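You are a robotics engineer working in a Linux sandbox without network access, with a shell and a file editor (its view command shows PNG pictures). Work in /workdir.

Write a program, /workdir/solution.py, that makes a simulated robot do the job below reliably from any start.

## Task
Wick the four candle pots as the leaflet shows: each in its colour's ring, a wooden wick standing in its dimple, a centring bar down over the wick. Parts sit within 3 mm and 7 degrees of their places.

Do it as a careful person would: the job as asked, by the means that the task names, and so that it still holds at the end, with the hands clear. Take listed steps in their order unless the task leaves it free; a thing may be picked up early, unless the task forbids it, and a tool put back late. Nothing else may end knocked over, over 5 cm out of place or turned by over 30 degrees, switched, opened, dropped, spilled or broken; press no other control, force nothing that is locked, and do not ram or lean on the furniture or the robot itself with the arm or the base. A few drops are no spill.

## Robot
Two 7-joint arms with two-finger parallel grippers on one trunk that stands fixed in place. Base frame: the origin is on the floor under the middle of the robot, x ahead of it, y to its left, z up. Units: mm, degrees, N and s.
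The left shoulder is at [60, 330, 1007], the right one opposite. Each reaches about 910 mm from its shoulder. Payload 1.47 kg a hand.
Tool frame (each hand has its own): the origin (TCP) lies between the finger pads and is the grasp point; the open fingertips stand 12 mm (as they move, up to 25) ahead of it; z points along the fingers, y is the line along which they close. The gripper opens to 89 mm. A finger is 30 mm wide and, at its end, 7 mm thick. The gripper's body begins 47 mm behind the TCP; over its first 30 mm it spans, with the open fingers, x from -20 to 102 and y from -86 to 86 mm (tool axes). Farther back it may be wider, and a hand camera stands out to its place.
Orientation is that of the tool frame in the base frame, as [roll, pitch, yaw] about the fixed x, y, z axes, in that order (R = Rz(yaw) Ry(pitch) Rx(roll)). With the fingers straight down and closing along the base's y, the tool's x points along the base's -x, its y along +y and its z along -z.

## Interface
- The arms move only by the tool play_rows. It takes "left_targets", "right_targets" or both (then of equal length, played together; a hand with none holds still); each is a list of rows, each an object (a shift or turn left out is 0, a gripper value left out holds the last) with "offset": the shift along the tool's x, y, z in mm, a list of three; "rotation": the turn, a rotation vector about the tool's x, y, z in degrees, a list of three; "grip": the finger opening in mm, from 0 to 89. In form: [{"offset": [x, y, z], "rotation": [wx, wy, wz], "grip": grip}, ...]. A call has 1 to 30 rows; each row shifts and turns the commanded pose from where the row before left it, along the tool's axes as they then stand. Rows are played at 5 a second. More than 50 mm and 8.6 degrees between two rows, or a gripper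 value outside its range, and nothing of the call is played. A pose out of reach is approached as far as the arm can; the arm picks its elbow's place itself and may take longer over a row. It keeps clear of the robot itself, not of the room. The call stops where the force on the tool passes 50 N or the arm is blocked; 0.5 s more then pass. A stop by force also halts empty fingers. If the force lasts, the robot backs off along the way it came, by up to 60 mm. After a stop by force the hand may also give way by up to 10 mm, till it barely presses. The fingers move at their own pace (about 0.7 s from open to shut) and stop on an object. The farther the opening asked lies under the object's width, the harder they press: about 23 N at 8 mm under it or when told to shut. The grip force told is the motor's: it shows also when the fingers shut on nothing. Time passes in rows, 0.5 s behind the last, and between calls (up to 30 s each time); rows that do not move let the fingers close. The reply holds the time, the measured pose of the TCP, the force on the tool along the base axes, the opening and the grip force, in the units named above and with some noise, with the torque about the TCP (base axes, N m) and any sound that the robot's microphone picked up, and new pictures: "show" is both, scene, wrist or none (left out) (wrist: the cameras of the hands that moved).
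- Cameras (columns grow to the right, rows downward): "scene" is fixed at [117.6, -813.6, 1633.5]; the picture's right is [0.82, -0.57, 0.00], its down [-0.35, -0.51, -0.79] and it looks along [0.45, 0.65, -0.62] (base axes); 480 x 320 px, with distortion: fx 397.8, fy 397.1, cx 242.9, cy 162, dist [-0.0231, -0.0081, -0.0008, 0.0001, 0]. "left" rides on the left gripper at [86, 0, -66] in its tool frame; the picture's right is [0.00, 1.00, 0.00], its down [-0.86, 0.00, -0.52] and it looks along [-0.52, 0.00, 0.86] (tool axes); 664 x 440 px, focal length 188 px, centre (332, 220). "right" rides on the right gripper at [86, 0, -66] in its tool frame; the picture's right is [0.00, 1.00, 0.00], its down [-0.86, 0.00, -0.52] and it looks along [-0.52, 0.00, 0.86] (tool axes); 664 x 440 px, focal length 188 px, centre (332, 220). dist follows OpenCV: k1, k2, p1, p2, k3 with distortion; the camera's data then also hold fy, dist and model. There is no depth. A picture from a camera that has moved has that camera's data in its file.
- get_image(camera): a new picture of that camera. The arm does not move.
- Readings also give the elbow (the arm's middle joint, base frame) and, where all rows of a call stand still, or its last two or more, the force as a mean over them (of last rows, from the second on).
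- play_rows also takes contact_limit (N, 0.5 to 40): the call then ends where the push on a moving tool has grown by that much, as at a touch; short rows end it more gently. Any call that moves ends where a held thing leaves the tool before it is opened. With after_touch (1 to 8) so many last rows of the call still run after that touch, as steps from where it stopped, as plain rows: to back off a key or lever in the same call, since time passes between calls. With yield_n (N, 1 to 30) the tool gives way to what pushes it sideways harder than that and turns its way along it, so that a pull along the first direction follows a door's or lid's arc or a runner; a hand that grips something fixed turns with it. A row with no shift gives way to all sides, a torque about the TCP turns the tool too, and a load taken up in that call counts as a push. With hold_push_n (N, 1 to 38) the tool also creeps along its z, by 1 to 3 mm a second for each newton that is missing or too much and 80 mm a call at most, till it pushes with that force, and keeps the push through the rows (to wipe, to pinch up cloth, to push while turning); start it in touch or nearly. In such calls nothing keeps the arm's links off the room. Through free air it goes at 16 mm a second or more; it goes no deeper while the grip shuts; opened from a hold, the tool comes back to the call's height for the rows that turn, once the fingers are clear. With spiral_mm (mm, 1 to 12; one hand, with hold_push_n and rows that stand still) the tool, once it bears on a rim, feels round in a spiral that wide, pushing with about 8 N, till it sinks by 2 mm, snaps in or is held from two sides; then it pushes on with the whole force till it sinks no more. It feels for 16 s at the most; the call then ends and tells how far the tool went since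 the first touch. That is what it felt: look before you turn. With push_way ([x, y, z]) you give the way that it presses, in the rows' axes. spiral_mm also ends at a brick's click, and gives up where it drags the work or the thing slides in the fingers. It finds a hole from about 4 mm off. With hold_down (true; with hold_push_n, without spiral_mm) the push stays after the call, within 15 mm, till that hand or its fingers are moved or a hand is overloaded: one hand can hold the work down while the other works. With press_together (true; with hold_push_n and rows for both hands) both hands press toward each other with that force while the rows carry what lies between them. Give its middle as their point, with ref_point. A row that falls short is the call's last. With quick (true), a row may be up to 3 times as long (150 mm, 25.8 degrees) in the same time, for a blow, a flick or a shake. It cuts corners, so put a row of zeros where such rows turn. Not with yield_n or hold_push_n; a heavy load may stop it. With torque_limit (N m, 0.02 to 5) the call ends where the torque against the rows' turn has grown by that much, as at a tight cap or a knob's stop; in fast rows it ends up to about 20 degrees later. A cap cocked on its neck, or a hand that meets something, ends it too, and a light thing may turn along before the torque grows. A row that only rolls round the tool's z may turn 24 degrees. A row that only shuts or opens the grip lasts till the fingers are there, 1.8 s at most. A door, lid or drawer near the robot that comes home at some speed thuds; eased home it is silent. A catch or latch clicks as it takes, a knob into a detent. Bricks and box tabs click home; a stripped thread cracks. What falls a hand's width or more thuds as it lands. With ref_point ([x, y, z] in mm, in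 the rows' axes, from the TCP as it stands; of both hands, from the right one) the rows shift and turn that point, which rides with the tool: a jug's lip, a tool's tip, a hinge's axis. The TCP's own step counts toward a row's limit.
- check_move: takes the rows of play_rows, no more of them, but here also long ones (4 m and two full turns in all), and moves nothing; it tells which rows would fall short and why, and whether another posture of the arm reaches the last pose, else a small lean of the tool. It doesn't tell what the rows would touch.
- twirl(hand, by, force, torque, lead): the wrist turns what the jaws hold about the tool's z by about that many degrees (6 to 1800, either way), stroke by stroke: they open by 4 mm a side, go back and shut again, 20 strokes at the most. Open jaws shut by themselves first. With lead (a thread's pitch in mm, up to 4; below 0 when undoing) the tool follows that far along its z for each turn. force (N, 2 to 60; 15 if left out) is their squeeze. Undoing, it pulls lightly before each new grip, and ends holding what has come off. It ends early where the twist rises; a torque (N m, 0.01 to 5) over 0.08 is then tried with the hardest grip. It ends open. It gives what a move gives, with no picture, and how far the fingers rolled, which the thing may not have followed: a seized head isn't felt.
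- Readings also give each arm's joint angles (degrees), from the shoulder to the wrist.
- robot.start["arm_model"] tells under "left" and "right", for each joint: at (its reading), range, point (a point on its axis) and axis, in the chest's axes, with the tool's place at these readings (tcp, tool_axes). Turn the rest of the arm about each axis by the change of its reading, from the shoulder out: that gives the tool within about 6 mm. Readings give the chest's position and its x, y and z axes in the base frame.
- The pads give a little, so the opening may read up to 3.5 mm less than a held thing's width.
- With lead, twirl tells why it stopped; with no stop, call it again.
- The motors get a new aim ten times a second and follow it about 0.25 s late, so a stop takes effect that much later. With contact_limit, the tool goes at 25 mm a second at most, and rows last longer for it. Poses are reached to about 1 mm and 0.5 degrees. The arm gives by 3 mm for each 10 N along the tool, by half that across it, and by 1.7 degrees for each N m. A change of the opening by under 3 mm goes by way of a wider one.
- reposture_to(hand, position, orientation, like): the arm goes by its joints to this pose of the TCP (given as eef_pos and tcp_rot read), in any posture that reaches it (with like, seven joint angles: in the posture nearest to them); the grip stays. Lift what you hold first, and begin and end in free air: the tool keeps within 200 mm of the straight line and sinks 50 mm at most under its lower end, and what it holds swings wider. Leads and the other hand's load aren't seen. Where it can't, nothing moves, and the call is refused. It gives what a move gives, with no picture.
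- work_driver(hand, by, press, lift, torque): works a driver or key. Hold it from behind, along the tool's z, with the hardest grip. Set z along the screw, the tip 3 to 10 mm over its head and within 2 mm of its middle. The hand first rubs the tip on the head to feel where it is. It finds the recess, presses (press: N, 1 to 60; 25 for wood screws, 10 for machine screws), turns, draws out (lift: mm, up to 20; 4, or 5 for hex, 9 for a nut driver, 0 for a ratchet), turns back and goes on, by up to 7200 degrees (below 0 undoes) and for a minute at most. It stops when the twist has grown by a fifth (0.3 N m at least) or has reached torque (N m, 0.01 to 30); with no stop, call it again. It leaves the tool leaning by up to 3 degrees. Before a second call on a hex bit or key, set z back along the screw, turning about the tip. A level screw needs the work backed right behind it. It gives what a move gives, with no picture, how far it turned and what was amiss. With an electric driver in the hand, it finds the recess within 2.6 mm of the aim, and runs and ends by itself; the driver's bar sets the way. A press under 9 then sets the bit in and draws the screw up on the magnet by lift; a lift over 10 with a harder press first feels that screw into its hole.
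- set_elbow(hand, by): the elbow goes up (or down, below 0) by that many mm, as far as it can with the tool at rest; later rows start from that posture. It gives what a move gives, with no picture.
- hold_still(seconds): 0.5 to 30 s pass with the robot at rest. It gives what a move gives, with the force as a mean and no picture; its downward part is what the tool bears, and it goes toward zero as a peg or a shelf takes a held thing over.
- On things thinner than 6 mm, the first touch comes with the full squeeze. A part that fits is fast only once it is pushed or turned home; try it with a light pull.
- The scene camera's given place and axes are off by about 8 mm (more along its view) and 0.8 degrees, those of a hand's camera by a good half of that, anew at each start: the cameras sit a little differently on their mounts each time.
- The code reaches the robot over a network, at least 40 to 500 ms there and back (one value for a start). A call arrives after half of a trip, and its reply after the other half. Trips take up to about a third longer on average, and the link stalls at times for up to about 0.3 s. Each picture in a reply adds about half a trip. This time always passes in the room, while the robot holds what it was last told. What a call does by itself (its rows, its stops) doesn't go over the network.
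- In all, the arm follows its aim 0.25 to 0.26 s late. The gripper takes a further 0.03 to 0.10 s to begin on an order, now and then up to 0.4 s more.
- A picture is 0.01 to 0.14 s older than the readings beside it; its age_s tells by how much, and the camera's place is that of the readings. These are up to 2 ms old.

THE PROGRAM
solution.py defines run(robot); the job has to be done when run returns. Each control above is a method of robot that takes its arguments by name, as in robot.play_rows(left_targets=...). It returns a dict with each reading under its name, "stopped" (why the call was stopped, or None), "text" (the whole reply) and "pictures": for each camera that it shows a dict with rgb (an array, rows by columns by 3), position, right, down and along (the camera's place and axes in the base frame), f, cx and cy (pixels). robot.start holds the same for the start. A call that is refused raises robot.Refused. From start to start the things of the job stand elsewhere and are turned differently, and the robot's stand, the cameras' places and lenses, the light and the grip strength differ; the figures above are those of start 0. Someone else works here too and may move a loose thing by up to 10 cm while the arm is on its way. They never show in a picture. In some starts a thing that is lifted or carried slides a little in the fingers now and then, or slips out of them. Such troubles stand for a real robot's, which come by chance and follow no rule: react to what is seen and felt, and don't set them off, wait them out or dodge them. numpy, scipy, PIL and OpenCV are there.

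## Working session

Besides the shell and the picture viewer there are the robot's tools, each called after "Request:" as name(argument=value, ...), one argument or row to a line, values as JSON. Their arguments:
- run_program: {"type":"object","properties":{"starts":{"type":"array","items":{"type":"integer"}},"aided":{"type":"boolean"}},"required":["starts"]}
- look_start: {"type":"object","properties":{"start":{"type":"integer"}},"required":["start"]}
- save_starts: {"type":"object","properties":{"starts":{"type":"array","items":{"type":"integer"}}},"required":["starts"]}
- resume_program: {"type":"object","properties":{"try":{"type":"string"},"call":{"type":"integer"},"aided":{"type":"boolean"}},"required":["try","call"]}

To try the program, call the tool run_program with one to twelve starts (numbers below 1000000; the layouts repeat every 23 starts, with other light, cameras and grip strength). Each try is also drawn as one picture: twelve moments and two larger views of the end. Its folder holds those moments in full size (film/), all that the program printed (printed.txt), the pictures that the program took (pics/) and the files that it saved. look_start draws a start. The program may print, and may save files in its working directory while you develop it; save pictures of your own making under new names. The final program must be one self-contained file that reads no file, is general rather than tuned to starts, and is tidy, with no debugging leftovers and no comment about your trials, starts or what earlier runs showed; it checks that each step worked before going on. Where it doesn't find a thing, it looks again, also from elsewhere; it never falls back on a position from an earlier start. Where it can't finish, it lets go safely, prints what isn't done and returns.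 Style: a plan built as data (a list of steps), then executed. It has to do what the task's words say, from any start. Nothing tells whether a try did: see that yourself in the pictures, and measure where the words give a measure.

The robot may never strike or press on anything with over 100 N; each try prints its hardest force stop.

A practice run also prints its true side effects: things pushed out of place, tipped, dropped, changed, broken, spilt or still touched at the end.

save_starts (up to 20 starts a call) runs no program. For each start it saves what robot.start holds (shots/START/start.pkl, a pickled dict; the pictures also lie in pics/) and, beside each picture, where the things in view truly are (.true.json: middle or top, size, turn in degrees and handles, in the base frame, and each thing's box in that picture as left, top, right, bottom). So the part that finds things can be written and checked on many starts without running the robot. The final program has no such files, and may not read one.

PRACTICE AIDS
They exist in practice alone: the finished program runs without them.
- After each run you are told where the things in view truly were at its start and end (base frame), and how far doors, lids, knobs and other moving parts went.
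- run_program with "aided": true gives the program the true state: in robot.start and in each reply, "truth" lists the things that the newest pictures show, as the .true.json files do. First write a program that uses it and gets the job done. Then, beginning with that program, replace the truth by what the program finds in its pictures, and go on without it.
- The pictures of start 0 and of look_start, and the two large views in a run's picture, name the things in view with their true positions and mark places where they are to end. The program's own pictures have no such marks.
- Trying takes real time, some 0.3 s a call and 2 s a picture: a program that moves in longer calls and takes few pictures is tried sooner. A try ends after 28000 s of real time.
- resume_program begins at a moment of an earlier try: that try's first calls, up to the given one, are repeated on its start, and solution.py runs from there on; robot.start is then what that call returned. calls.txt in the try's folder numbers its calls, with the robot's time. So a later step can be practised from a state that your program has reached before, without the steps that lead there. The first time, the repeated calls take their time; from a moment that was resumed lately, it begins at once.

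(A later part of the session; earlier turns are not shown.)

View /workdir/m.png

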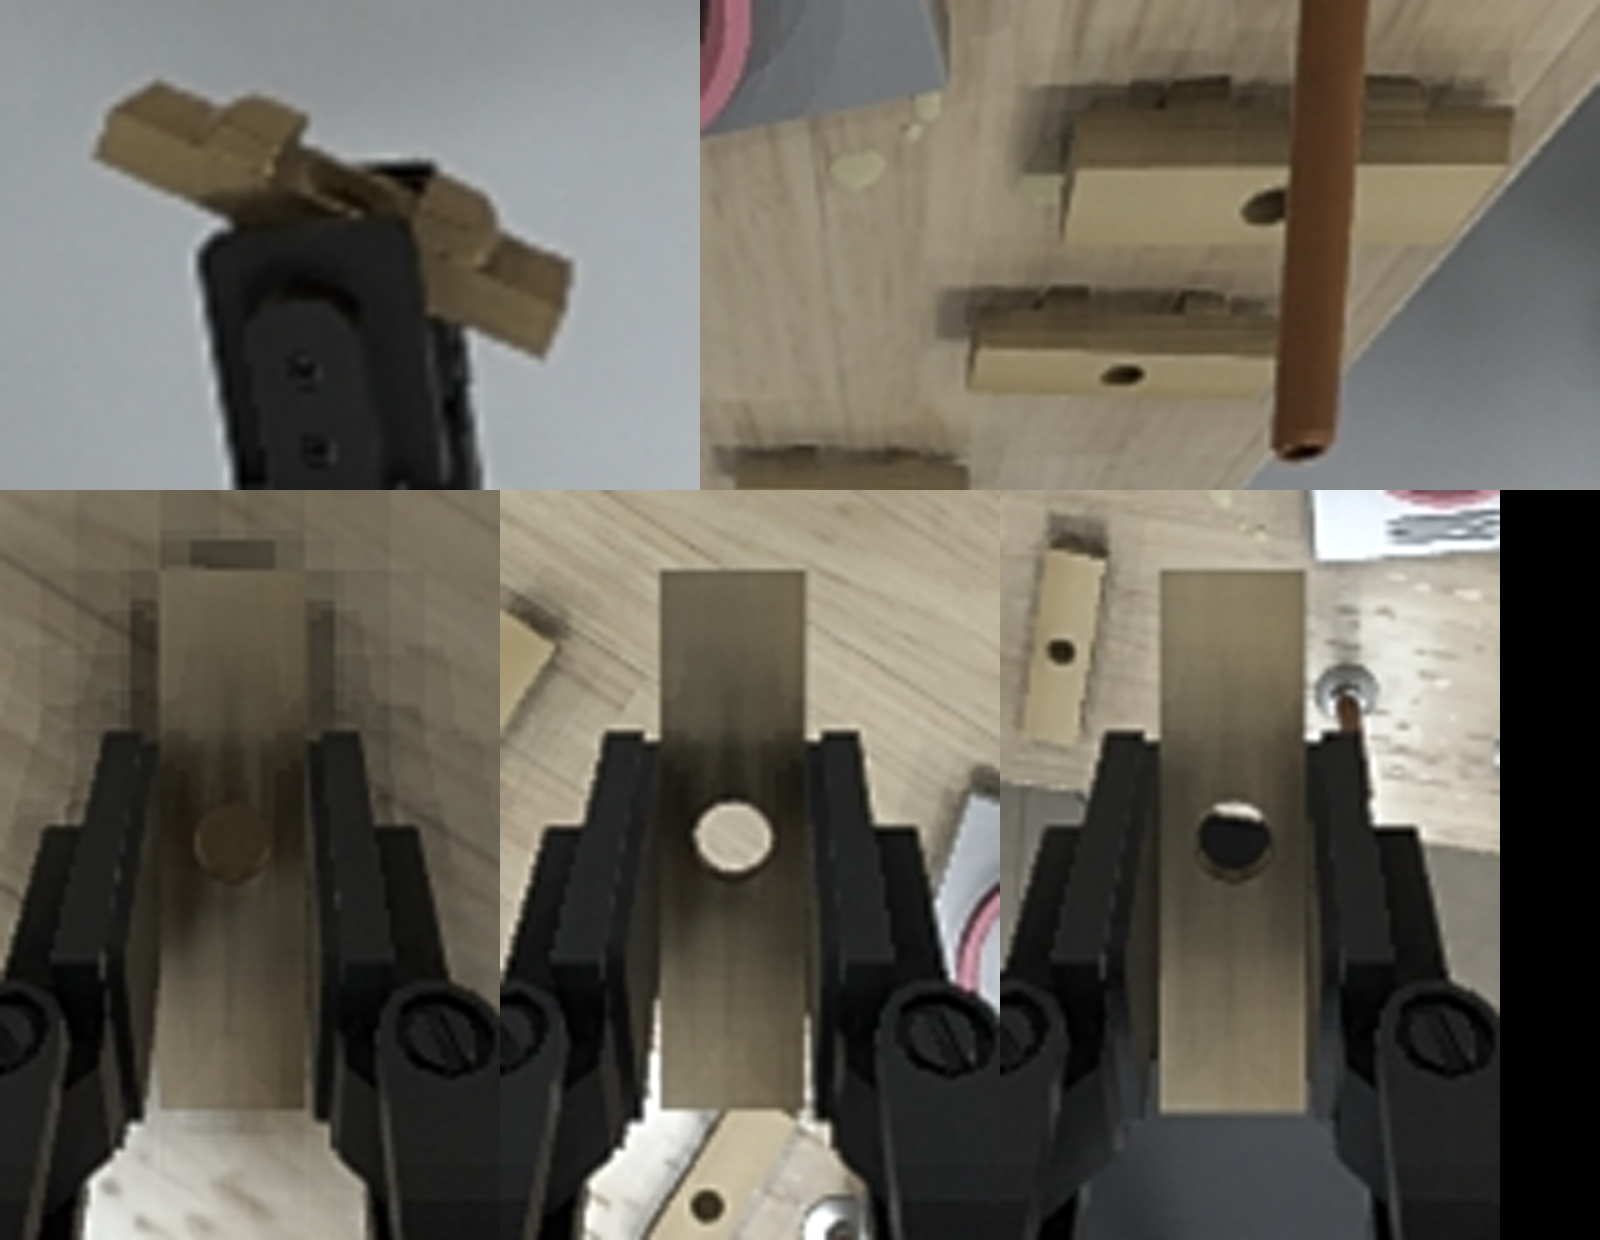

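View /workdir/m2.png

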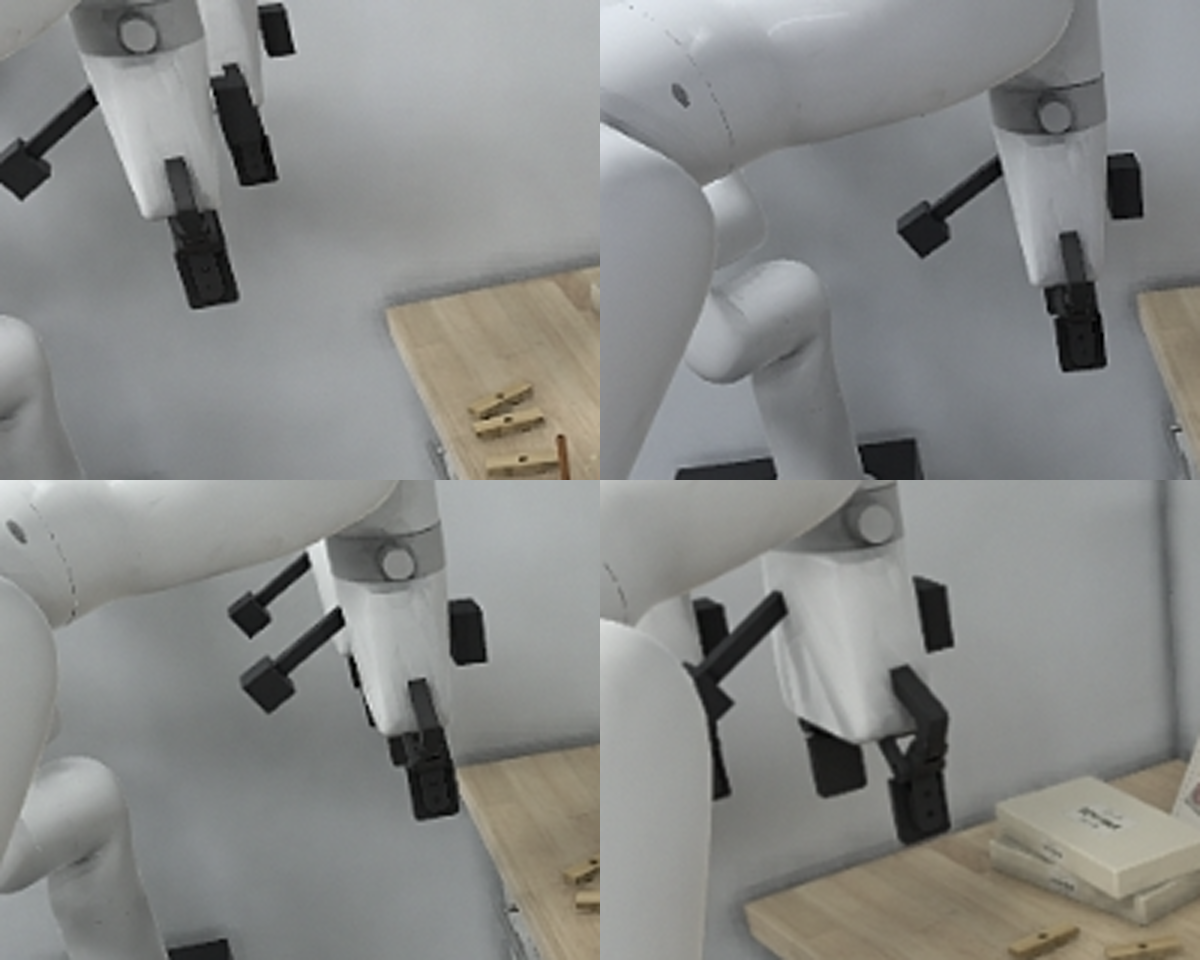

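```bash
cd /workdir; python3 -c "
import cv2,numpy as np,pickle
o=[]
for s in range(23):
    d=pickle.load(open(f'shots/{s}/start.pkl','rb')); p=d['pictures']['right']
    print(s,p['f'],p['cx'],p['cy'],p.get('dist'),d['pictures']['left']['f'],p['rgb'].shape)
    o.append(p['rgb'][190:350,120:520,::-1])
o.append(o[0]*0)
cv2.imwrite('m.png',np.vstack([np.hstack(o[i*4:i*4+4]) for i in range(6)]))"
```

```text
0 188.0 332.0 220.0 None 188.0 (440, 664, 3)
1 188.0 332.0 220.0 None 188.0 (440, 664, 3)
2 188.0 332.0 220.0 None 188.0 (440, 664, 3)
3 188.0 332.0 220.0 None 188.0 (440, 664, 3)
4 188.0 332.0 220.0 None 188.0 (440, 664, 3)
5 188.0 332.0 220.0 None 188.0 (440, 664, 3)
6 188.0 332.0 220.0 None 188.0 (440, 664, 3)
7 188.0 332.0 220.0 None 188.0 (440, 664, 3)
8 188.0 332.0 220.0 None 188.0 (440, 664, 3)
9 188.0 332.0 220.0 None 188.0 (440, 664, 3)
10 188.0 332.0 220.0 None 188.0 (440, 664, 3)
11 188.0 332.0 220.0 None 188.0 (440, 664, 3)
12 188.0 332.0 220.0 None 188.0 (440, 664, 3)
13 188.0 332.0 220.0 None 188.0 (440, 664, 3)
14 188.0 332.0 220.0 None 188.0 (440, 664, 3)
15 188.0 332.0 220.0 None 188.0 (440, 664, 3)
16 188.0 332.0 220.0 None 188.0 (440, 664, 3)
17 188.0 332.0 220.0 None 188.0 (440, 664, 3)
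18 188.0 332.0 220.0 None 188.0 (440, 664, 3)
19 188.0 332.0 220.0 None 188.0 (440, 664, 3)
20 188.0 332.0 220.0 None 188.0 (440, 664, 3)
21 188.0 332.0 220.0 None 188.0 (440, 664, 3)
22 188.0 332.0 220.0 None 188.0 (440, 664, 3)
```

View /workdir/m.png

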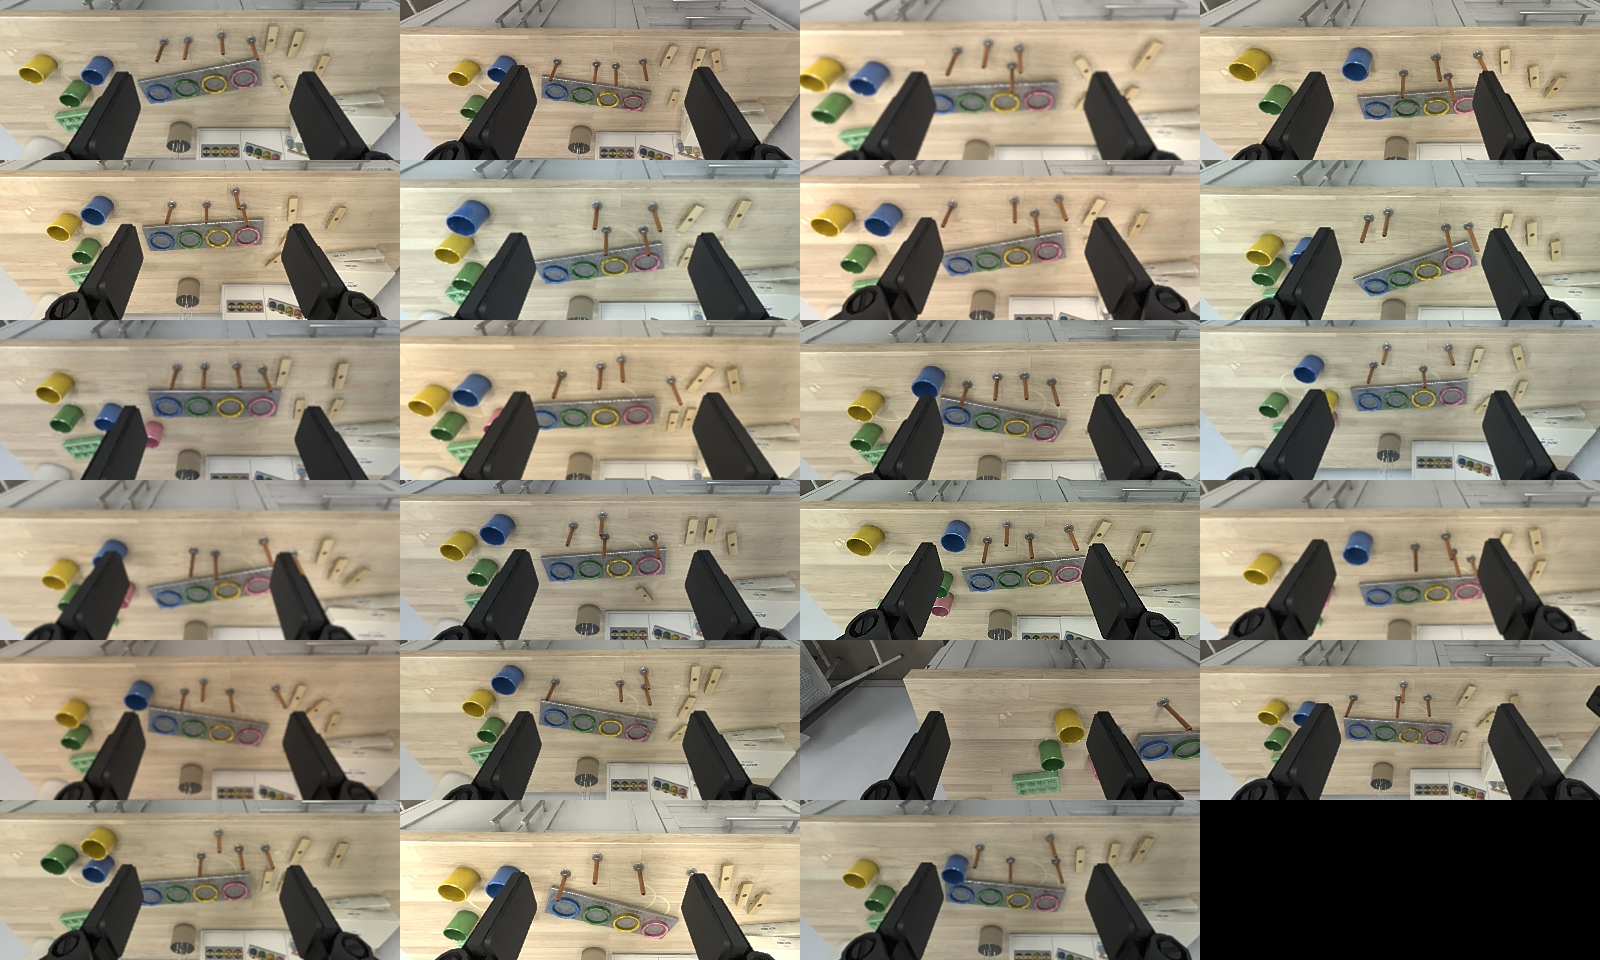

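```bash
cd /workdir; cat > dev/cal0.py <<'E'
import pickle, numpy as np, cv2, sys
from scipy.optimize import least_squares
from scipy.spatial.transform import Rotation as Rot
from scipy.ndimage import map_coordinates
D='/workdir/runs/005_start0/'
pics=[pickle.load(open(D+n+'.pkl','rb')) for n in ['cr%d'%i for i in range(7)]+['pot0','pot1','pot2']]
def pose(p,m):
    R0=np.stack([p['right'],p['down'],p['along']],1)
    return p['position']+R0@m[:3], R0@Rot.from_rotvec(np.radians(m[3:6])).as_matrix()
def proj(p,m,P):
    c,R=pose(p,m); d=(P-c)@R; f=p['f']*(1+m[6]/100); x=d[...,:2]/d[...,2:]
    x=x*(1+m[9]/100*(x**2).sum(-1,keepdims=True))
    return x*f+[p['cx']-.5+m[7],p['cy']-.5+m[8]]
# SIFT bundle as an independent reference
sift=cv2.SIFT_create(contrastThreshold=0.005)
K=[]
for p in pics:
    g=cv2.cvtColor(p['rgb'],cv2.COLOR_RGB2GRAY)
    xs=np.arange(950,470,-0.7); ys=np.arange(200,-700,-0.7)
    X,Y=np.meshgrid(xs,ys,indexing='ij'); P=np.stack([X,Y,X*0+910],-1)
    uv=proj(p,np.zeros(10),P).astype('f'); c,R=pose(p,np.zeros(10))
    o=cv2.remap(g,uv[...,0],uv[...,1],cv2.INTER_CUBIC)
    ok=(uv[...,0]>5)&(uv[...,0]<658)&(uv[...,1]>5)&(uv[...,1]<390)&(((P-c)@R)[...,2]>0)
    dark=cv2.dilate((o<50).astype('u1'),np.ones((15,15)))
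    k,d=sift.detectAndCompute(o,(ok&(dark==0)).astype('u1'))
    pt=np.array([a.pt for a in k]); W=np.stack([950-0.7*pt[:,1],200-0.7*pt[:,0],pt[:,0]*0+910],1)
    K.append((W,proj(p,np.zeros(10),W),d))
M=[]
for i in range(len(pics)):
    for j in range(i):
        for a,b in cv2.BFMatcher().knnMatch(K[i][2],K[j][2],k=2):
            if a.distance<0.75*b.distance and np.linalg.norm(K[i][0][a.queryIdx]-K[j][0][a.trainIdx])<25: M.append((i,j,*K[i][1][a.queryIdx],*K[j][1][a.trainIdx]))
M=np.array(M); print(len(M))
def back(p,m,uv,z):
    c,R=pose(p,m); x=(uv-[p['cx']-.5+m[7],p['cy']-.5+m[8]])/(p['f']*(1+m[6]/100)); x=x/(1+m[9]/100*(x**2).sum(-1,keepdims=True))
    d=np.c_[x,np.ones(len(x))]@R.T
    return c+d*((z-c[2])/d[:,2:])
def res(x,free):
    m=np.zeros(10); m[:free]=x[1:]
    A=np.zeros((len(M),3));B=A.copy()
    for i,p in enumerate(pics):
        s=M[:,0]==i; A[s]=back(p,m,M[s,2:4],x[0]); s=M[:,1]==i; B[s]=back(p,m,M[s,4:6],x[0])
    return (A-B)[:,:2].ravel()
for free in (6,7,9,10):
    x=np.r_[910,np.zeros(free)]
    for fs in (3,1,0.4): r=least_squares(res,x,args=(free,),loss='cauchy',f_scale=fs); x=r.x
    print(x.round(2),np.median(np.abs(r.fun)))
E
python3 dev/cal0.py
```

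```text
6554
[ 9.1067e+02 -2.5800e+00  1.7000e-01  3.9700e+00  3.1000e-01  3.1000e-01
  8.0000e-02] 0.31118024722141513
[ 9.1067e+02 -2.6000e+00  1.5000e-01  3.7100e+00  3.1000e-01  3.2000e-01
  8.0000e-02  1.3000e-01] 0.31103684261087494
[ 9.1067e+02 -2.4200e+00  1.6000e-01  3.6500e+00  3.0000e-01  3.2000e-01
  8.0000e-02  1.5000e-01  1.6000e-01  1.0000e-02] 0.3084873165630597
[ 9.1067e+02 -2.4200e+00  1.7000e-01  3.5600e+00  3.1000e-01  3.2000e-01
  8.0000e-02  1.7000e-01  1.5000e-01  1.0000e-02  2.0000e-02] 0.30823554787428975
```

```bash
cd /workdir; cat > dev/geo0.py <<'E'
import pickle, numpy as np, cv2, sys
from scipy.spatial.transform import Rotation as Rot
D='/workdir/runs/005_start0/'
L=lambda n:pickle.load(open(D+n+'.pkl','rb'))
m=np.array([-2.58,.17,3.97,.31,.31,.08])
def pose(p):
    R0=np.stack([p['right'],p['down'],p['along']],1)
    return p['position']+R0@m[:3], R0@Rot.from_rotvec(np.radians(m[3:6])).as_matrix()
def proj(p,P):
    c,R=pose(p); d=(P-c)@R; return d[...,:2]/d[...,2:]*p['f']+[p['cx']-.5,p['cy']-.5]
def plane(p,o,u,v,w,h,s):
    a,b=np.meshgrid(np.arange(-w,w,s),np.arange(-h,h,s)); P=np.array(o)+a[...,None]*np.array(u)+b[...,None]*np.array(v)
    uv=proj(p,P).astype('f'); im=cv2.remap(p['rgb'][:,:,::-1].copy(),uv[...,0],uv[...,1],cv2.INTER_CUBIC)
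    for x in np.arange(-(w//10)*10,w,10):
        for y in np.arange(-(h//10)*10,h,10): cv2.circle(im,(int(round((x+w)/s)),int(round((y+h)/s))),1,(0,0,255) if x==0 or y==0 else (255,255,0),-1)
    return im
if __name__=='__main__':
    a=np.radians(-76); u=np.array([np.cos(a),np.sin(a),0]); v=np.cross(u,[0,0,1])
    ims=[plane(L(n),[681,-144,z],u,v,175,55,.25) for n,z in (('cr0',931),('cr1',931),('cr3',931))]
    cv2.imwrite('/workdir/m.png',np.vstack(ims))
    ims=[plane(L(n),[x,y,z],[0,-1,0],[-1,0,0],35,35,.15) for z in (960,916) for n,x,y in (('pot0',620,-395),('pot1',739,-397),('pot2',614,-539))]
    ims=[(255*(i/255.)**.6).astype('u1') for i in ims]
    cv2.imwrite('/workdir/m2.png',np.vstack([np.hstack(ims[:3]),np.hstack(ims[3:])]))
E
python3 dev/geo0.py
```

```text
(no output)
```

View /workdir/m.png

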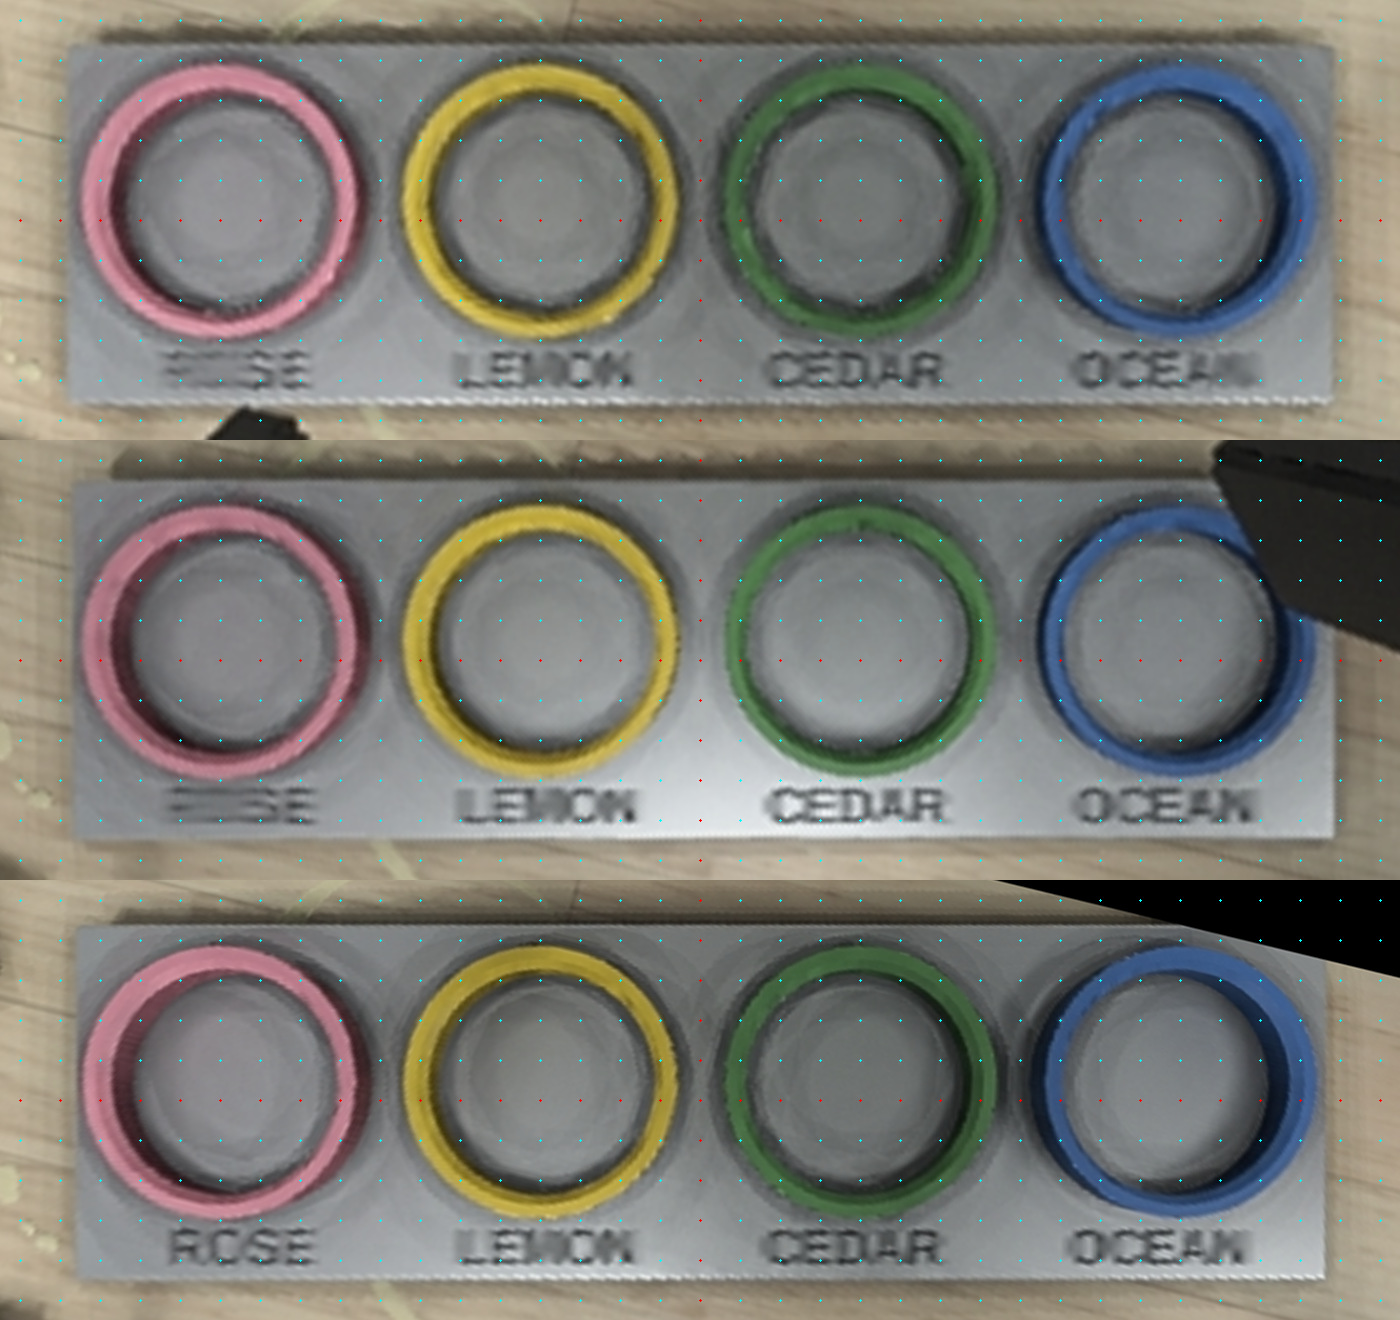

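View /workdir/m2.png

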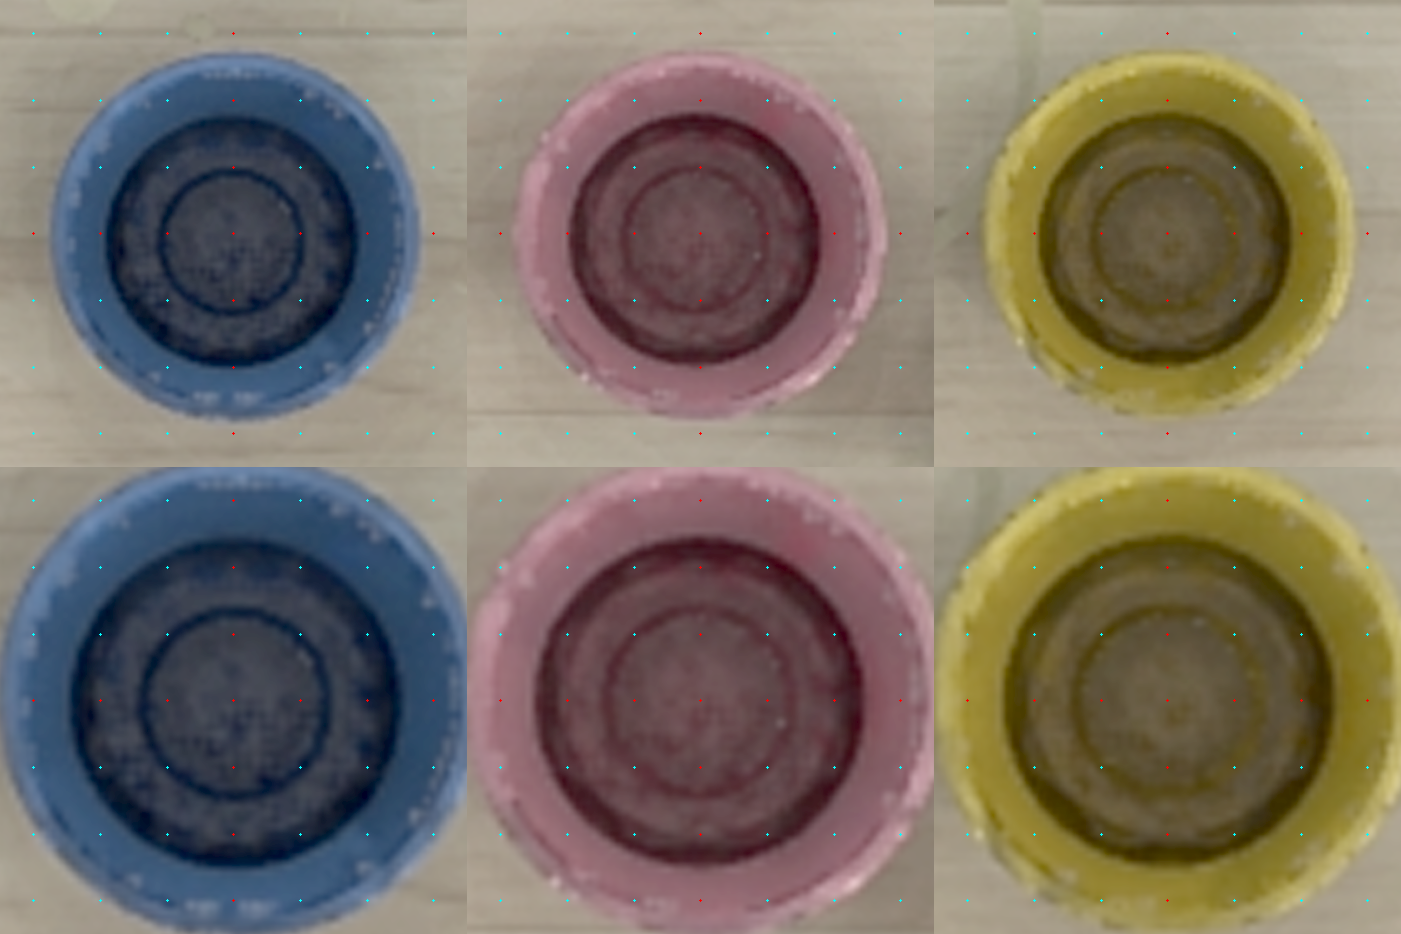

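```bash
cd /workdir; cat > dev/geo1.py <<'E'
from geo0 import *
ims=[]
for g in (88,60,20,8):
    p=L('fing%d'%g); rd=p['reading']; t=np.array(rd['right_eef_pos']); R=Rot.from_euler('xyz',rd['right_tcp_rot'],degrees=True).as_matrix()
    im=plane(p,t+R[:,0]*15-R[:,2]*20,R[:,1],-R[:,2],90,55,.25); ims.append((255*(im/255.)**.5).astype('u1'))
    print((p['position']-t)@R)
cv2.imwrite('/workdir/m.png',np.vstack([np.hstack(ims[:2]),np.hstack(ims[2:])]))
E
cd dev; python3 geo1.py; grep -m1 "stopped in" ../runs/005_start0/printed.txt
```

```text
[ 8.67727813e+01 -2.96143457e-02 -6.58034463e+01]
[ 86.81805994  -0.17098525 -67.04837979]
[ 8.67181974e+01 -1.94896174e-02 -6.71488188e+01]
[ 86.67016527  -0.09415132 -67.00435499]
go right [ 560. -310.  915.] err [-0.5  0.5  7.3] [-0.   0.1 -0. ] F [0.5, -0.1, 0.5] w 88.5 0.0 stopped in row 12 (right hand): the force on the tool changed by as much as was asked; the commanded pose now lies on the row's line, as far along as the tool got [8.2, 8.3, -6.0, 114.5, 0.8, 57.2, -88.5]
```

View /workdir/m.png

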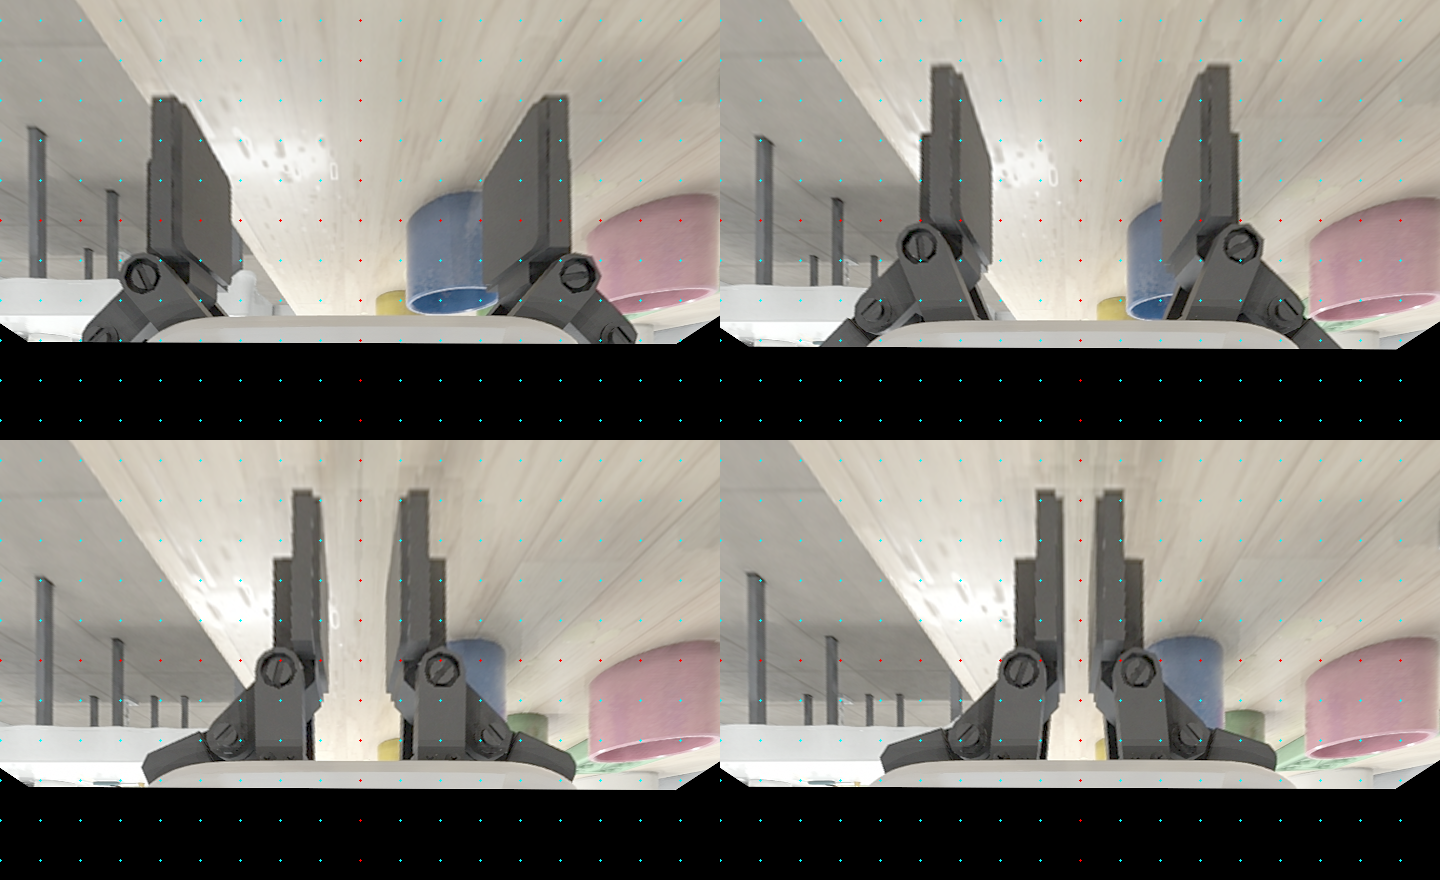

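```bash
cd /workdir; cat > dev/aided.py <<'E'
import numpy as np, cv2, pickle
from scipy.spatial.transform import Rotation as Rot
def rotm(v): return Rot.from_rotvec(np.radians(v)).as_matrix()
def rotv(R): return np.degrees(Rot.from_matrix(R).as_rotvec())
def tool(heading, lean=0.0): return rotm([0,0,heading]) @ rotm([0,-lean,0]) @ np.diag([1.,-1,-1])
def unit(a): return np.array([np.cos(np.radians(a)),np.sin(np.radians(a)),0])
UP=np.array([0,0,1.])
S={'left':np.array([60,330,1007.]),'right':np.array([60,-330,1007.])}
def stretch(h,p,R):
    z=R[:,2]; d=np.array(p)-247*z-S[h]; a=d@z; return np.hypot(a,np.linalg.norm(d-a*z)-76)
def tip(w): return np.interp(w,[0,8,20,40,60,75,89],[24.6,25.1,25.4,24.2,21.3,17.3,12.2])
def handpts(w):
    t=tip(w); P=[]
    def box(x0,x1,y0,y1,z0,z1):
        g=np.stack(np.meshgrid(*[np.linspace(a,b,int(np.ceil(abs(b-a)/7))+1) for a,b in((x0,x1),(y0,y1),(z0,z1))]),-1).reshape(-1,3)
        P.extend([g,g*[1,-1,1]])
    h=w/2
    box(-15,15,h,h+7,t-42,t); box(-10,10,h+7,h+13,t-42,t-16); box(-16,16,h,h+17,t-56,t-41); box(-14,14,h+17,h+31,t-68,t-56); box(-10,10,h+31,h+45,t-80,t-66)
    box(-20,20,0,52,-54,-47); box(-60,-35,0,20,-100,-93); box(70,102,0,16,-72,-58)
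    return np.vstack(P)
def clear(P,obs):
    best=99
    for (x,y,yaw,hl,hw,r,top) in obs:
        d=P[:,:2]-[x,y]; u=unit(yaw)[:2]; a=np.abs(d@u)-hl; b=np.abs(d@[-u[1],u[0]])-hw
        hd=np.hypot(np.maximum(a,0),np.maximum(b,0))+np.minimum(np.maximum(a,b),0)-r
        best=min(best,np.maximum(hd,P[:,2]-top).min())
    return best
class Bot:
    def __init__(s, robot):
        s.r=robot; s.last=robot.start; s.n=0; s.cmd={h:s.pose(h) for h in S}; s.T=[]; s.upd(robot.start['truth'])
    def upd(s,truth):
        for n in set(t['name'] for t in truth):
            new=[t for t in truth if t['name']==n]; old=[t for t in s.T if t['name']==n]
            pairs=sorted((np.linalg.norm(np.subtract(a['centre'],b['centre'])),i,j) for i,a in enumerate(new) for j,b in enumerate(old))
            ui,uj=set(),set(); cap=4 if n in('wooden wick','centring bar','candle wick') else 2 if 'slab' in n else 1
            for d,i,j in pairs:
                if i in ui or j in uj or (d>5 and len(old)<cap): continue
                if d>3 and old[j] is not getattr(s,'held',None): print('  MOVED',n,old[j]['centre'],new[i]['centre'],new[i]['yaw'],new[i]['tilt'],'t',s.last['time'])
                ui.add(i);uj.add(j); old[j].update(new[i])
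            s.T+=[dict(t) for i,t in enumerate(new) if i not in ui]
    def obs(s,skip=()):
        o=[]
        for t in s.T:
            if any(t is k for k in skip): continue
            x,y,z=t['centre']; top=t['foot_top_z'][1]
            if 'pot' in t['name']: o.append((x,y,0,0,0,28,top))
            elif t['name']=='wooden wick': o+=[(x,y,0,0,0,4,top),(x,y,0,0,0,12,top-60)]
            else: o.append((x,y,t['yaw'],t['size'][0]/2,t['size'][1]/2,0,top))
        return o
    def pose(s,h):
        return np.array(s.last[h+'_eef_pos'],float), Rot.from_euler('xyz',s.last[h+'_tcp_rot'],degrees=True).as_matrix()
    def go(s,h,p,R=None,grip=None,step=45,look=None,rest=0,**kw):
        p0,R0=s.cmd[h]; p=np.array(p,float); R=R0 if R is None else R
        w=rotv(R0.T@R); n=int(max(1,np.ceil(np.linalg.norm(p-p0)/step),np.ceil(np.linalg.norm(w)/8)))
        rows=[]
        for i in range(n):
            Ri=R0@rotm(w*i/n)
            row={'offset':(Ri.T@(p-p0)/n).tolist(),'rotation':(w/n).tolist()}
            if grip is not None: row['grip']=float(grip)
            rows.append(row)
        rows+=[{'offset':[0,0,0]}]*(2 if look else rest)
        if look: kw['show']='wrist'
        s.last=s.r.play_rows(**{h+'_targets':rows},**kw)
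        q,Q=s.pose(h); s.cmd[h]=(p,R)
        if s.last['stopped']:
            d=(p-p0)/max(np.linalg.norm(p-p0),1e-6); s.cmd[h]=(p0+d*((q-p0)@d),R) if 'line' in s.last['stopped'] else (q,Q)
        extra=[l for l in s.last['text'].split('\n') if not l.startswith(('left_','right_','time','chest','stopped','pictures'))]
        print(' go',h[0],s.last['time'],p.round(1),'err',(q-p).round(1),rotv(Q@R.T).round(1),'F',s.last[h+'_wrist_force'],'w',s.last[h+'_gripper_width'],s.last[h+'_finger_force'],'str %d'%stretch(h,p,R),(s.last['stopped'] or '')[:120],extra or '')
        if look:
            s.upd(s.last['truth'])
            pic=dict(s.last['pictures'][h]); pic['reading']={k:v for k,v in s.last.items() if k not in('pictures','truth')}; pic['truth']=[dict(t) for t in s.T]; pic['hand']=h
            pickle.dump(pic,open('p%03d_%s.pkl'%(s.n,look),'wb')); s.n+=1
            if getattr(s,'held',None) is not None:
                t=s.held; print('    held',t['name'],((t['centre']-q)@Q).round(1),t['centre'],'yaw',t['yaw'],'tilt',t['tilt'])
        return s.last
    def exact(s,h,p,R):
        for i in range(3):
            q,Q=s.pose(h); e=p-q
            if np.linalg.norm(e[:2])<0.4: break
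            s.go(h,s.cmd[h][0]+e,R,rest=2)
    def travel(s,h,p,R,z,**kw):
        p0,R0=s.cmd[h]
        if p0[2]<z-2: s.go(h,[p0[0],p0[1],z],R0)
        if p[2]<z-2: s.go(h,[p[0],p[1],z],R); s.go(h,p,R,**kw)
        else: s.go(h,p,R,**kw)
def run(robot):
    b=Bot(robot); h='right'; np.set_printoptions(suppress=True)
    b.go('left',[300,330,1200],tool(200,0))
    b.go(h,[500,-300,1170],tool(90,5))
    for p,hd,l in [([540,-470,1100],0,30),([660,-420,1080],-30,35),([540,-200,1090],0,30),([600,-150,1050],-55,15),([640,-180,1050],10,45),([600,-180,1050],70,20),([550,30,1080],20,30),([640,60,1060],30,40)]:
        b.go(h,p,tool(hd,l),look='survey')
    rack=[t for t in b.T if 'rack' in t['name']][0]
    def ring(k): return np.array([*rack['centre'][:2],0])+unit(rack['yaw'])*(k-1.5)*80+unit(rack['yaw']+90)*5
    def job(t,k,kind):
        print('==',kind,k,t['centre'],t['yaw'])
        for attempt in range(3):
            c=np.array([*t['centre'][:2],t['foot_top_z'][1]])
            W,opn={'pot':(56,70),'wick':(8,26),'bar':(20,36)}[kind]
            top={'pot':968,'wick':994,'bar':977}[kind]; lift={'pot':22,'wick':56,'bar':25}[kind]
            def tcp(c,hd,l):
                low=tip(W)*np.cos(np.radians(l))+15*np.sin(np.radians(l))
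                if kind=='pot': return c+UP*(low-29)-unit(hd)*2
                if kind=='wick': return c+UP*(low-22)-unit(hd)*(6+l*.25)
                return c+UP*(low-12)-unit(hd)*(l*.1)
            g=ring(k)+UP*top; opts=[]
            pots=[q for q in b.T if 'pot' in q['name'] and np.linalg.norm(np.subtract(q['centre'][:2],g[:2]))<8]
            ob=b.obs([t]); ob2=b.obs([t]+[q for q in b.T if kind=='bar' and np.linalg.norm(np.subtract(q['centre'][:2],g[:2]))<8])
            HP,HQ=handpts(opn),handpts(W+9)
            for l in range(10,46,5):
                A=[(min(clear(HP@tool(hd,l).T+tcp(c,hd,l),ob),10)-abs(hd-10)*.01,hd) for hd in ([t['yaw']] if kind=='bar' else range(-80,91,10)) if stretch(h,tcp(c,hd,l)+UP*50,tool(hd,l))<643]
                B=[(min(clear(HQ@tool(hd,l).T+tcp(g,hd,l),ob2),6)-abs(hd-10)*.01-max(0,stretch(h,tcp(g,hd,l)+UP*lift,tool(hd,l))-630)*.1,hd) for hd in ([rack['yaw'],rack['yaw']+180] if kind=='bar' else range(-60,71,10)) if stretch(h,tcp(g,hd,l)+UP*lift,tool(hd,l))<644]
                if A and B: opts.append((max(A)[0]+max(B)[0]-abs(l-(15 if kind=='wick' else 25))*.1,l,max(A),max(B)))
            if not opts: print('  NO OPTION'); return False
            _,l,(ca,ha),(cb,hb)=max(opts); print('  lean',l,'pick',ha,round(ca,1),'place',hb,round(cb,1))
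            R=tool(ha,l); p=tcp(c,ha,l)
            b.travel(h,p+UP*45-unit(ha)*10,R,1030,grip=opn,look=kind+'_pre')
            if np.linalg.norm(c[:2]-t['centre'][:2])>2: continue
            b.go(h,p+UP*30,R,rest=1); b.exact(h,p+UP*30,R)
            b.go(h,b.cmd[h][0]-UP*30,R,step=5,contact_limit=4,look=kind+'_at')
            b.held=t
            b.go(h,b.cmd[h][0],grip=max(W-9,0),rest=2)
            b.go(h,b.cmd[h][0]+UP*20,look=kind+'_lift',step=10)
            q,Q=b.pose(h); R2=tool(hb,l); p2=tcp(g,hb,l)
            z={'pot':1040,'wick':1070,'bar':1030}[kind]
            while stretch(h,[*p2[:2],z],R2)>646: z-=2
            b.travel(h,p2+UP*lift,R2,z,look=kind+'_hover')
            if b.last[h+'_gripper_width']<W-4:
                print('  LOST'); b.held=None; b.go(h,b.cmd[h][0]+UP*30,grip=opn,look='lost'); print('  lies',t)
                if t['tilt']>10: return False
                continue
            e=g-[*t['centre'][:2],0]; e[2]=0; print('  corr',e)
            aim=b.pose(h)[0]+(e if np.linalg.norm(e)>1.6 else (p2-b.pose(h)[0])*[1,1,0]); b.exact(h,aim,R2)
            b.go(h,b.cmd[h][0]-UP*(lift+8),R2,step=3,contact_limit=4 if kind=='pot' else 3,look=kind+'_down'); print('  z vs plan',b.pose(h)[0][2]-p2[2])
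            b.go(h,b.cmd[h][0],grip=W+9,rest=2); 
            b.go(h,b.cmd[h][0]+UP*(45 if kind!='pot' else 40)-unit(np.degrees(np.arctan2(*(g-S[h])[1::-1])))*0,step=10,look=kind+'_done')
            b.held=None; print('  end',t['centre'],t['foot_top_z'],t['yaw'],t['tilt'],'ring',ring(k).round(1),rack['yaw'])
            return True
    for k,col in enumerate(['pink','yellow','green','blue']):
        job([t for t in b.T if t['name']==col+' candle pot'][0],k,'pot')
    for k,t in enumerate(sorted([t for t in b.T if t['name']=='wooden wick'],key=lambda t:-t['centre'][1])): job(t,k,'wick')
    for k,t in enumerate(sorted([t for t in b.T if t['name']=='centring bar'],key=lambda t:t['centre'][0])): job(t,3-k,'bar')
    for p,hd,l in [([600,-100,1070],0,30),([600,-230,1070],0,30)]:
        b.go(h,p,tool(hd,l),look='final')
    b.go(h,[450,-300,1150],tool(0,20))
E
cp dev/aided.py solution.py
```

```text
(no output)
```

Request:
run_program(
  starts=[0],
  aided=true,
)

```text
start 0: the program crashed; ended at 28 s after 10 calls; force stops 0; side effects: none; picture: runs/006_start0/film.png
truly, at the start (base frame, mm): pouring rack middle [681.0, -144.0, 920.0], turned -76.0 degrees; pink candle pot middle [739.0, -397.0, 935.0], turned -99.0 degrees; wooden wick middle [544.0, -17.0, 946.0], turned -84.0 degrees; centring bar middle [536.0, 27.0, 917.0], turned 1.0 degrees; yellow candle pot middle [614.0, -539.0, 935.0], turned -66.0 degrees; wooden wick middle [531.0, -89.0, 946.0], turned -90.0 degrees; centring bar middle [620.0, 169.0, 917.0], turned -3.0 degrees; green candle pot middle [704.0, -481.0, 935.0], turned -95.0 degrees; wooden wick middle [544.0, -169.0, 946.0], turned -122.0 degrees; centring bar middle [550.0, 86.0, 917.0], turned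 -3.0 degrees; blue candle pot middle [620.0, -395.0, 935.0], turned -118.0 degrees; wooden wick middle [550.0, -227.0, 946.0], turned -75.0 degrees; centring bar middle [689.0, 82.0, 917.0], turned 32.0 degrees
truly, at the end (base frame, mm): pouring rack middle [681.0, -144.0, 920.0], turned -76.0 degrees; pink candle pot middle [739.0, -397.0, 935.0], turned -99.0 degrees; wooden wick middle [544.0, -17.0, 946.0], turned -84.0 degrees; centring bar middle [536.0, 27.0, 917.0], turned 1.0 degrees; yellow candle pot middle [614.0, -539.0, 935.0], turned -66.0 degrees; wooden wick middle [531.0, -89.0, 946.0], turned -90.0 degrees; centring bar middle [620.0, 169.0, 917.0], turned -3.0 degrees; green candle pot middle [704.0, -481.0, 935.0], turned -95.0 degrees; wooden wick middle [544.0, -169.0, 946.0], turned -122.0 degrees; centring bar middle [550.0, 86.0, 917.0], turned -3.0 degrees; blue candle pot middle [620.0, -395.0, 935.0], turned -118.0 degrees; wooden wick middle [550.0, -227.0, 946.0], turned -75.0 degrees; centring bar middle [689.0, 82.0, 917.0], turned 32.0 degrees; soy wax slab middle [803.0, 256.0, 964.0], turned -93.0 degrees; soy wax slab middle [803.0, 256.0, 928.0], turned -82.0 degrees; top wax counter drawer middle [731.0, 224.0, 779.0], slid to 0.0 (shut 0.0, open 475.0)
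truly, parts that move: top wax counter drawer slides from 0 (shut) to 475 (open) mm: 0 at the start, 0 to 0 on the way, 0 at the end
rr [-0.6  0.1 -0.3] [-0.3 -0.   0.1] F [-0.9, 0.0, 0.0] w 88.8 0.0 str 469  ["left joints allow a turn about the tool's z of: [110.0, -360.0]"]
 go r 4.8 [ 500. -300. 1170.] err [ 1.1 -0.3 -0.1] [0.2 0.2 0.1] F [0.8, 0.2, 1.1] w 88.5 0.2 str 547  ["right joints allow a turn about the tool's z of: [260.0, -90.0]"]
 go r 8.5 [ 540. -470. 1100.] err [0.4 0.2 0.2] [ 0.  -0.1  0.3] F [-0.2, -0.5, 0.5] w 88.5 0.1 str 416  ["right joints allow a turn about the tool's z of: [210.0, -200.0]"]
 go r 10.8 [ 660. -420. 1080.] err [0.2 1.1 0.8] [ 0.  -0.  -0.1] F [-0.2, 0.3, 0.0] w 88.5 0.1 str 475  ["right joints allow a turn about the tool's z of: [130.0, -210.0]"]
 go r 13.4 [ 540. -200. 1090.] err [ 0.5  0.4 -0.7] [-0.1 -0.   0.1] F [0.0, 0.1, 0.0] w 88.5 0.1 str 407  ["right joints allow a turn about the tool's z of: [200.0, -210.0]"]
 go r 16.5 [ 600. -150. 1050.] err [-0.2 -0.2 -0.6] [-0.2 -0.3  0. ] F [0.3, 0.8, 0.3] w 88.5 0.0 str 552  ["right joints allow a turn about the tool's z of: [90.0, -260.0]"]
 go r 19.8 [ 640. -180. 1050.] err [-0.1 -0.2 -0.7] [ 0.  -0.2  0.1] F [0.0, -0.1, 0.4] w 88.5 0.2 str 405  ["right joints allow a turn about the tool's z of: [160.0, -190.0]"]
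 go r 23.0 [ 600. -180. 1050.] err [ 0.2 -0.2 -0.7] [ 0.1 -0.  -0.1] F [-0.3, 0.9, 0.6] w 88.5 0.0 str 512  ["right joints allow a turn about the tool's z of: [240.0, -110.0]"]
 go r 25.9 [ 550.   30. 1080.] err [-0.1  0.3 -0.7] [ 0.   0.2 -0.1] F [0.2, 0.3, 0.5] w 88.5 0.0 str 492  ["right joints allow a turn about the tool's z of: [150.0, -200.0]"]
 go r 28.1 [ 640.   60. 1060.] err [ 0.7 -0.8 -1.4] [-0.2  0.2  0.1] F [0.1, -0.1, 0.8] w 88.5 0.0 str 519  ["right joints allow a turn about the tool's z of: [200.0, -210.0]"]
== pot 0 [739.0, -397.0, 935.0] -99.0
Traceback (most recent call last):
  File "solution.py", line 139, in run
    job([t for t in b.T if t['name']==col+' candle pot'][0],k,'pot')
    ~~~^^^^^^^^^^^^^^^^^^^^^^^^^^^^^^^^^^^^^^^^^^^^^^^^^^^^^^^^^^^^^
  File "solution.py", line 107, in job
    ob=b.obs([t]); ob2=b.obs([t]+[q for q in b.T if kind=='bar' and np.linalg.norm(np.subtract(q['centre'][:2],g[:2]))<8])
  File "solution.py", line 45, in obs
    x,y,z=t['centre']; top=t['foot_top_z'][1]
                           ~^^^^^^^^^^^^^^
KeyError: 'foot_top_z'
```

```bash
cd /workdir; sed -i "s/if any(t is k for k in skip): continue/if any(t is k for k in skip) or 'foot_top_z' not in t: continue/; s/'stopped','pictures'))\]/'stopped','pictures','right joints','left joints'))]/" dev/aided.py; cp dev/aided.py solution.py
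```

```text
(no output)
```

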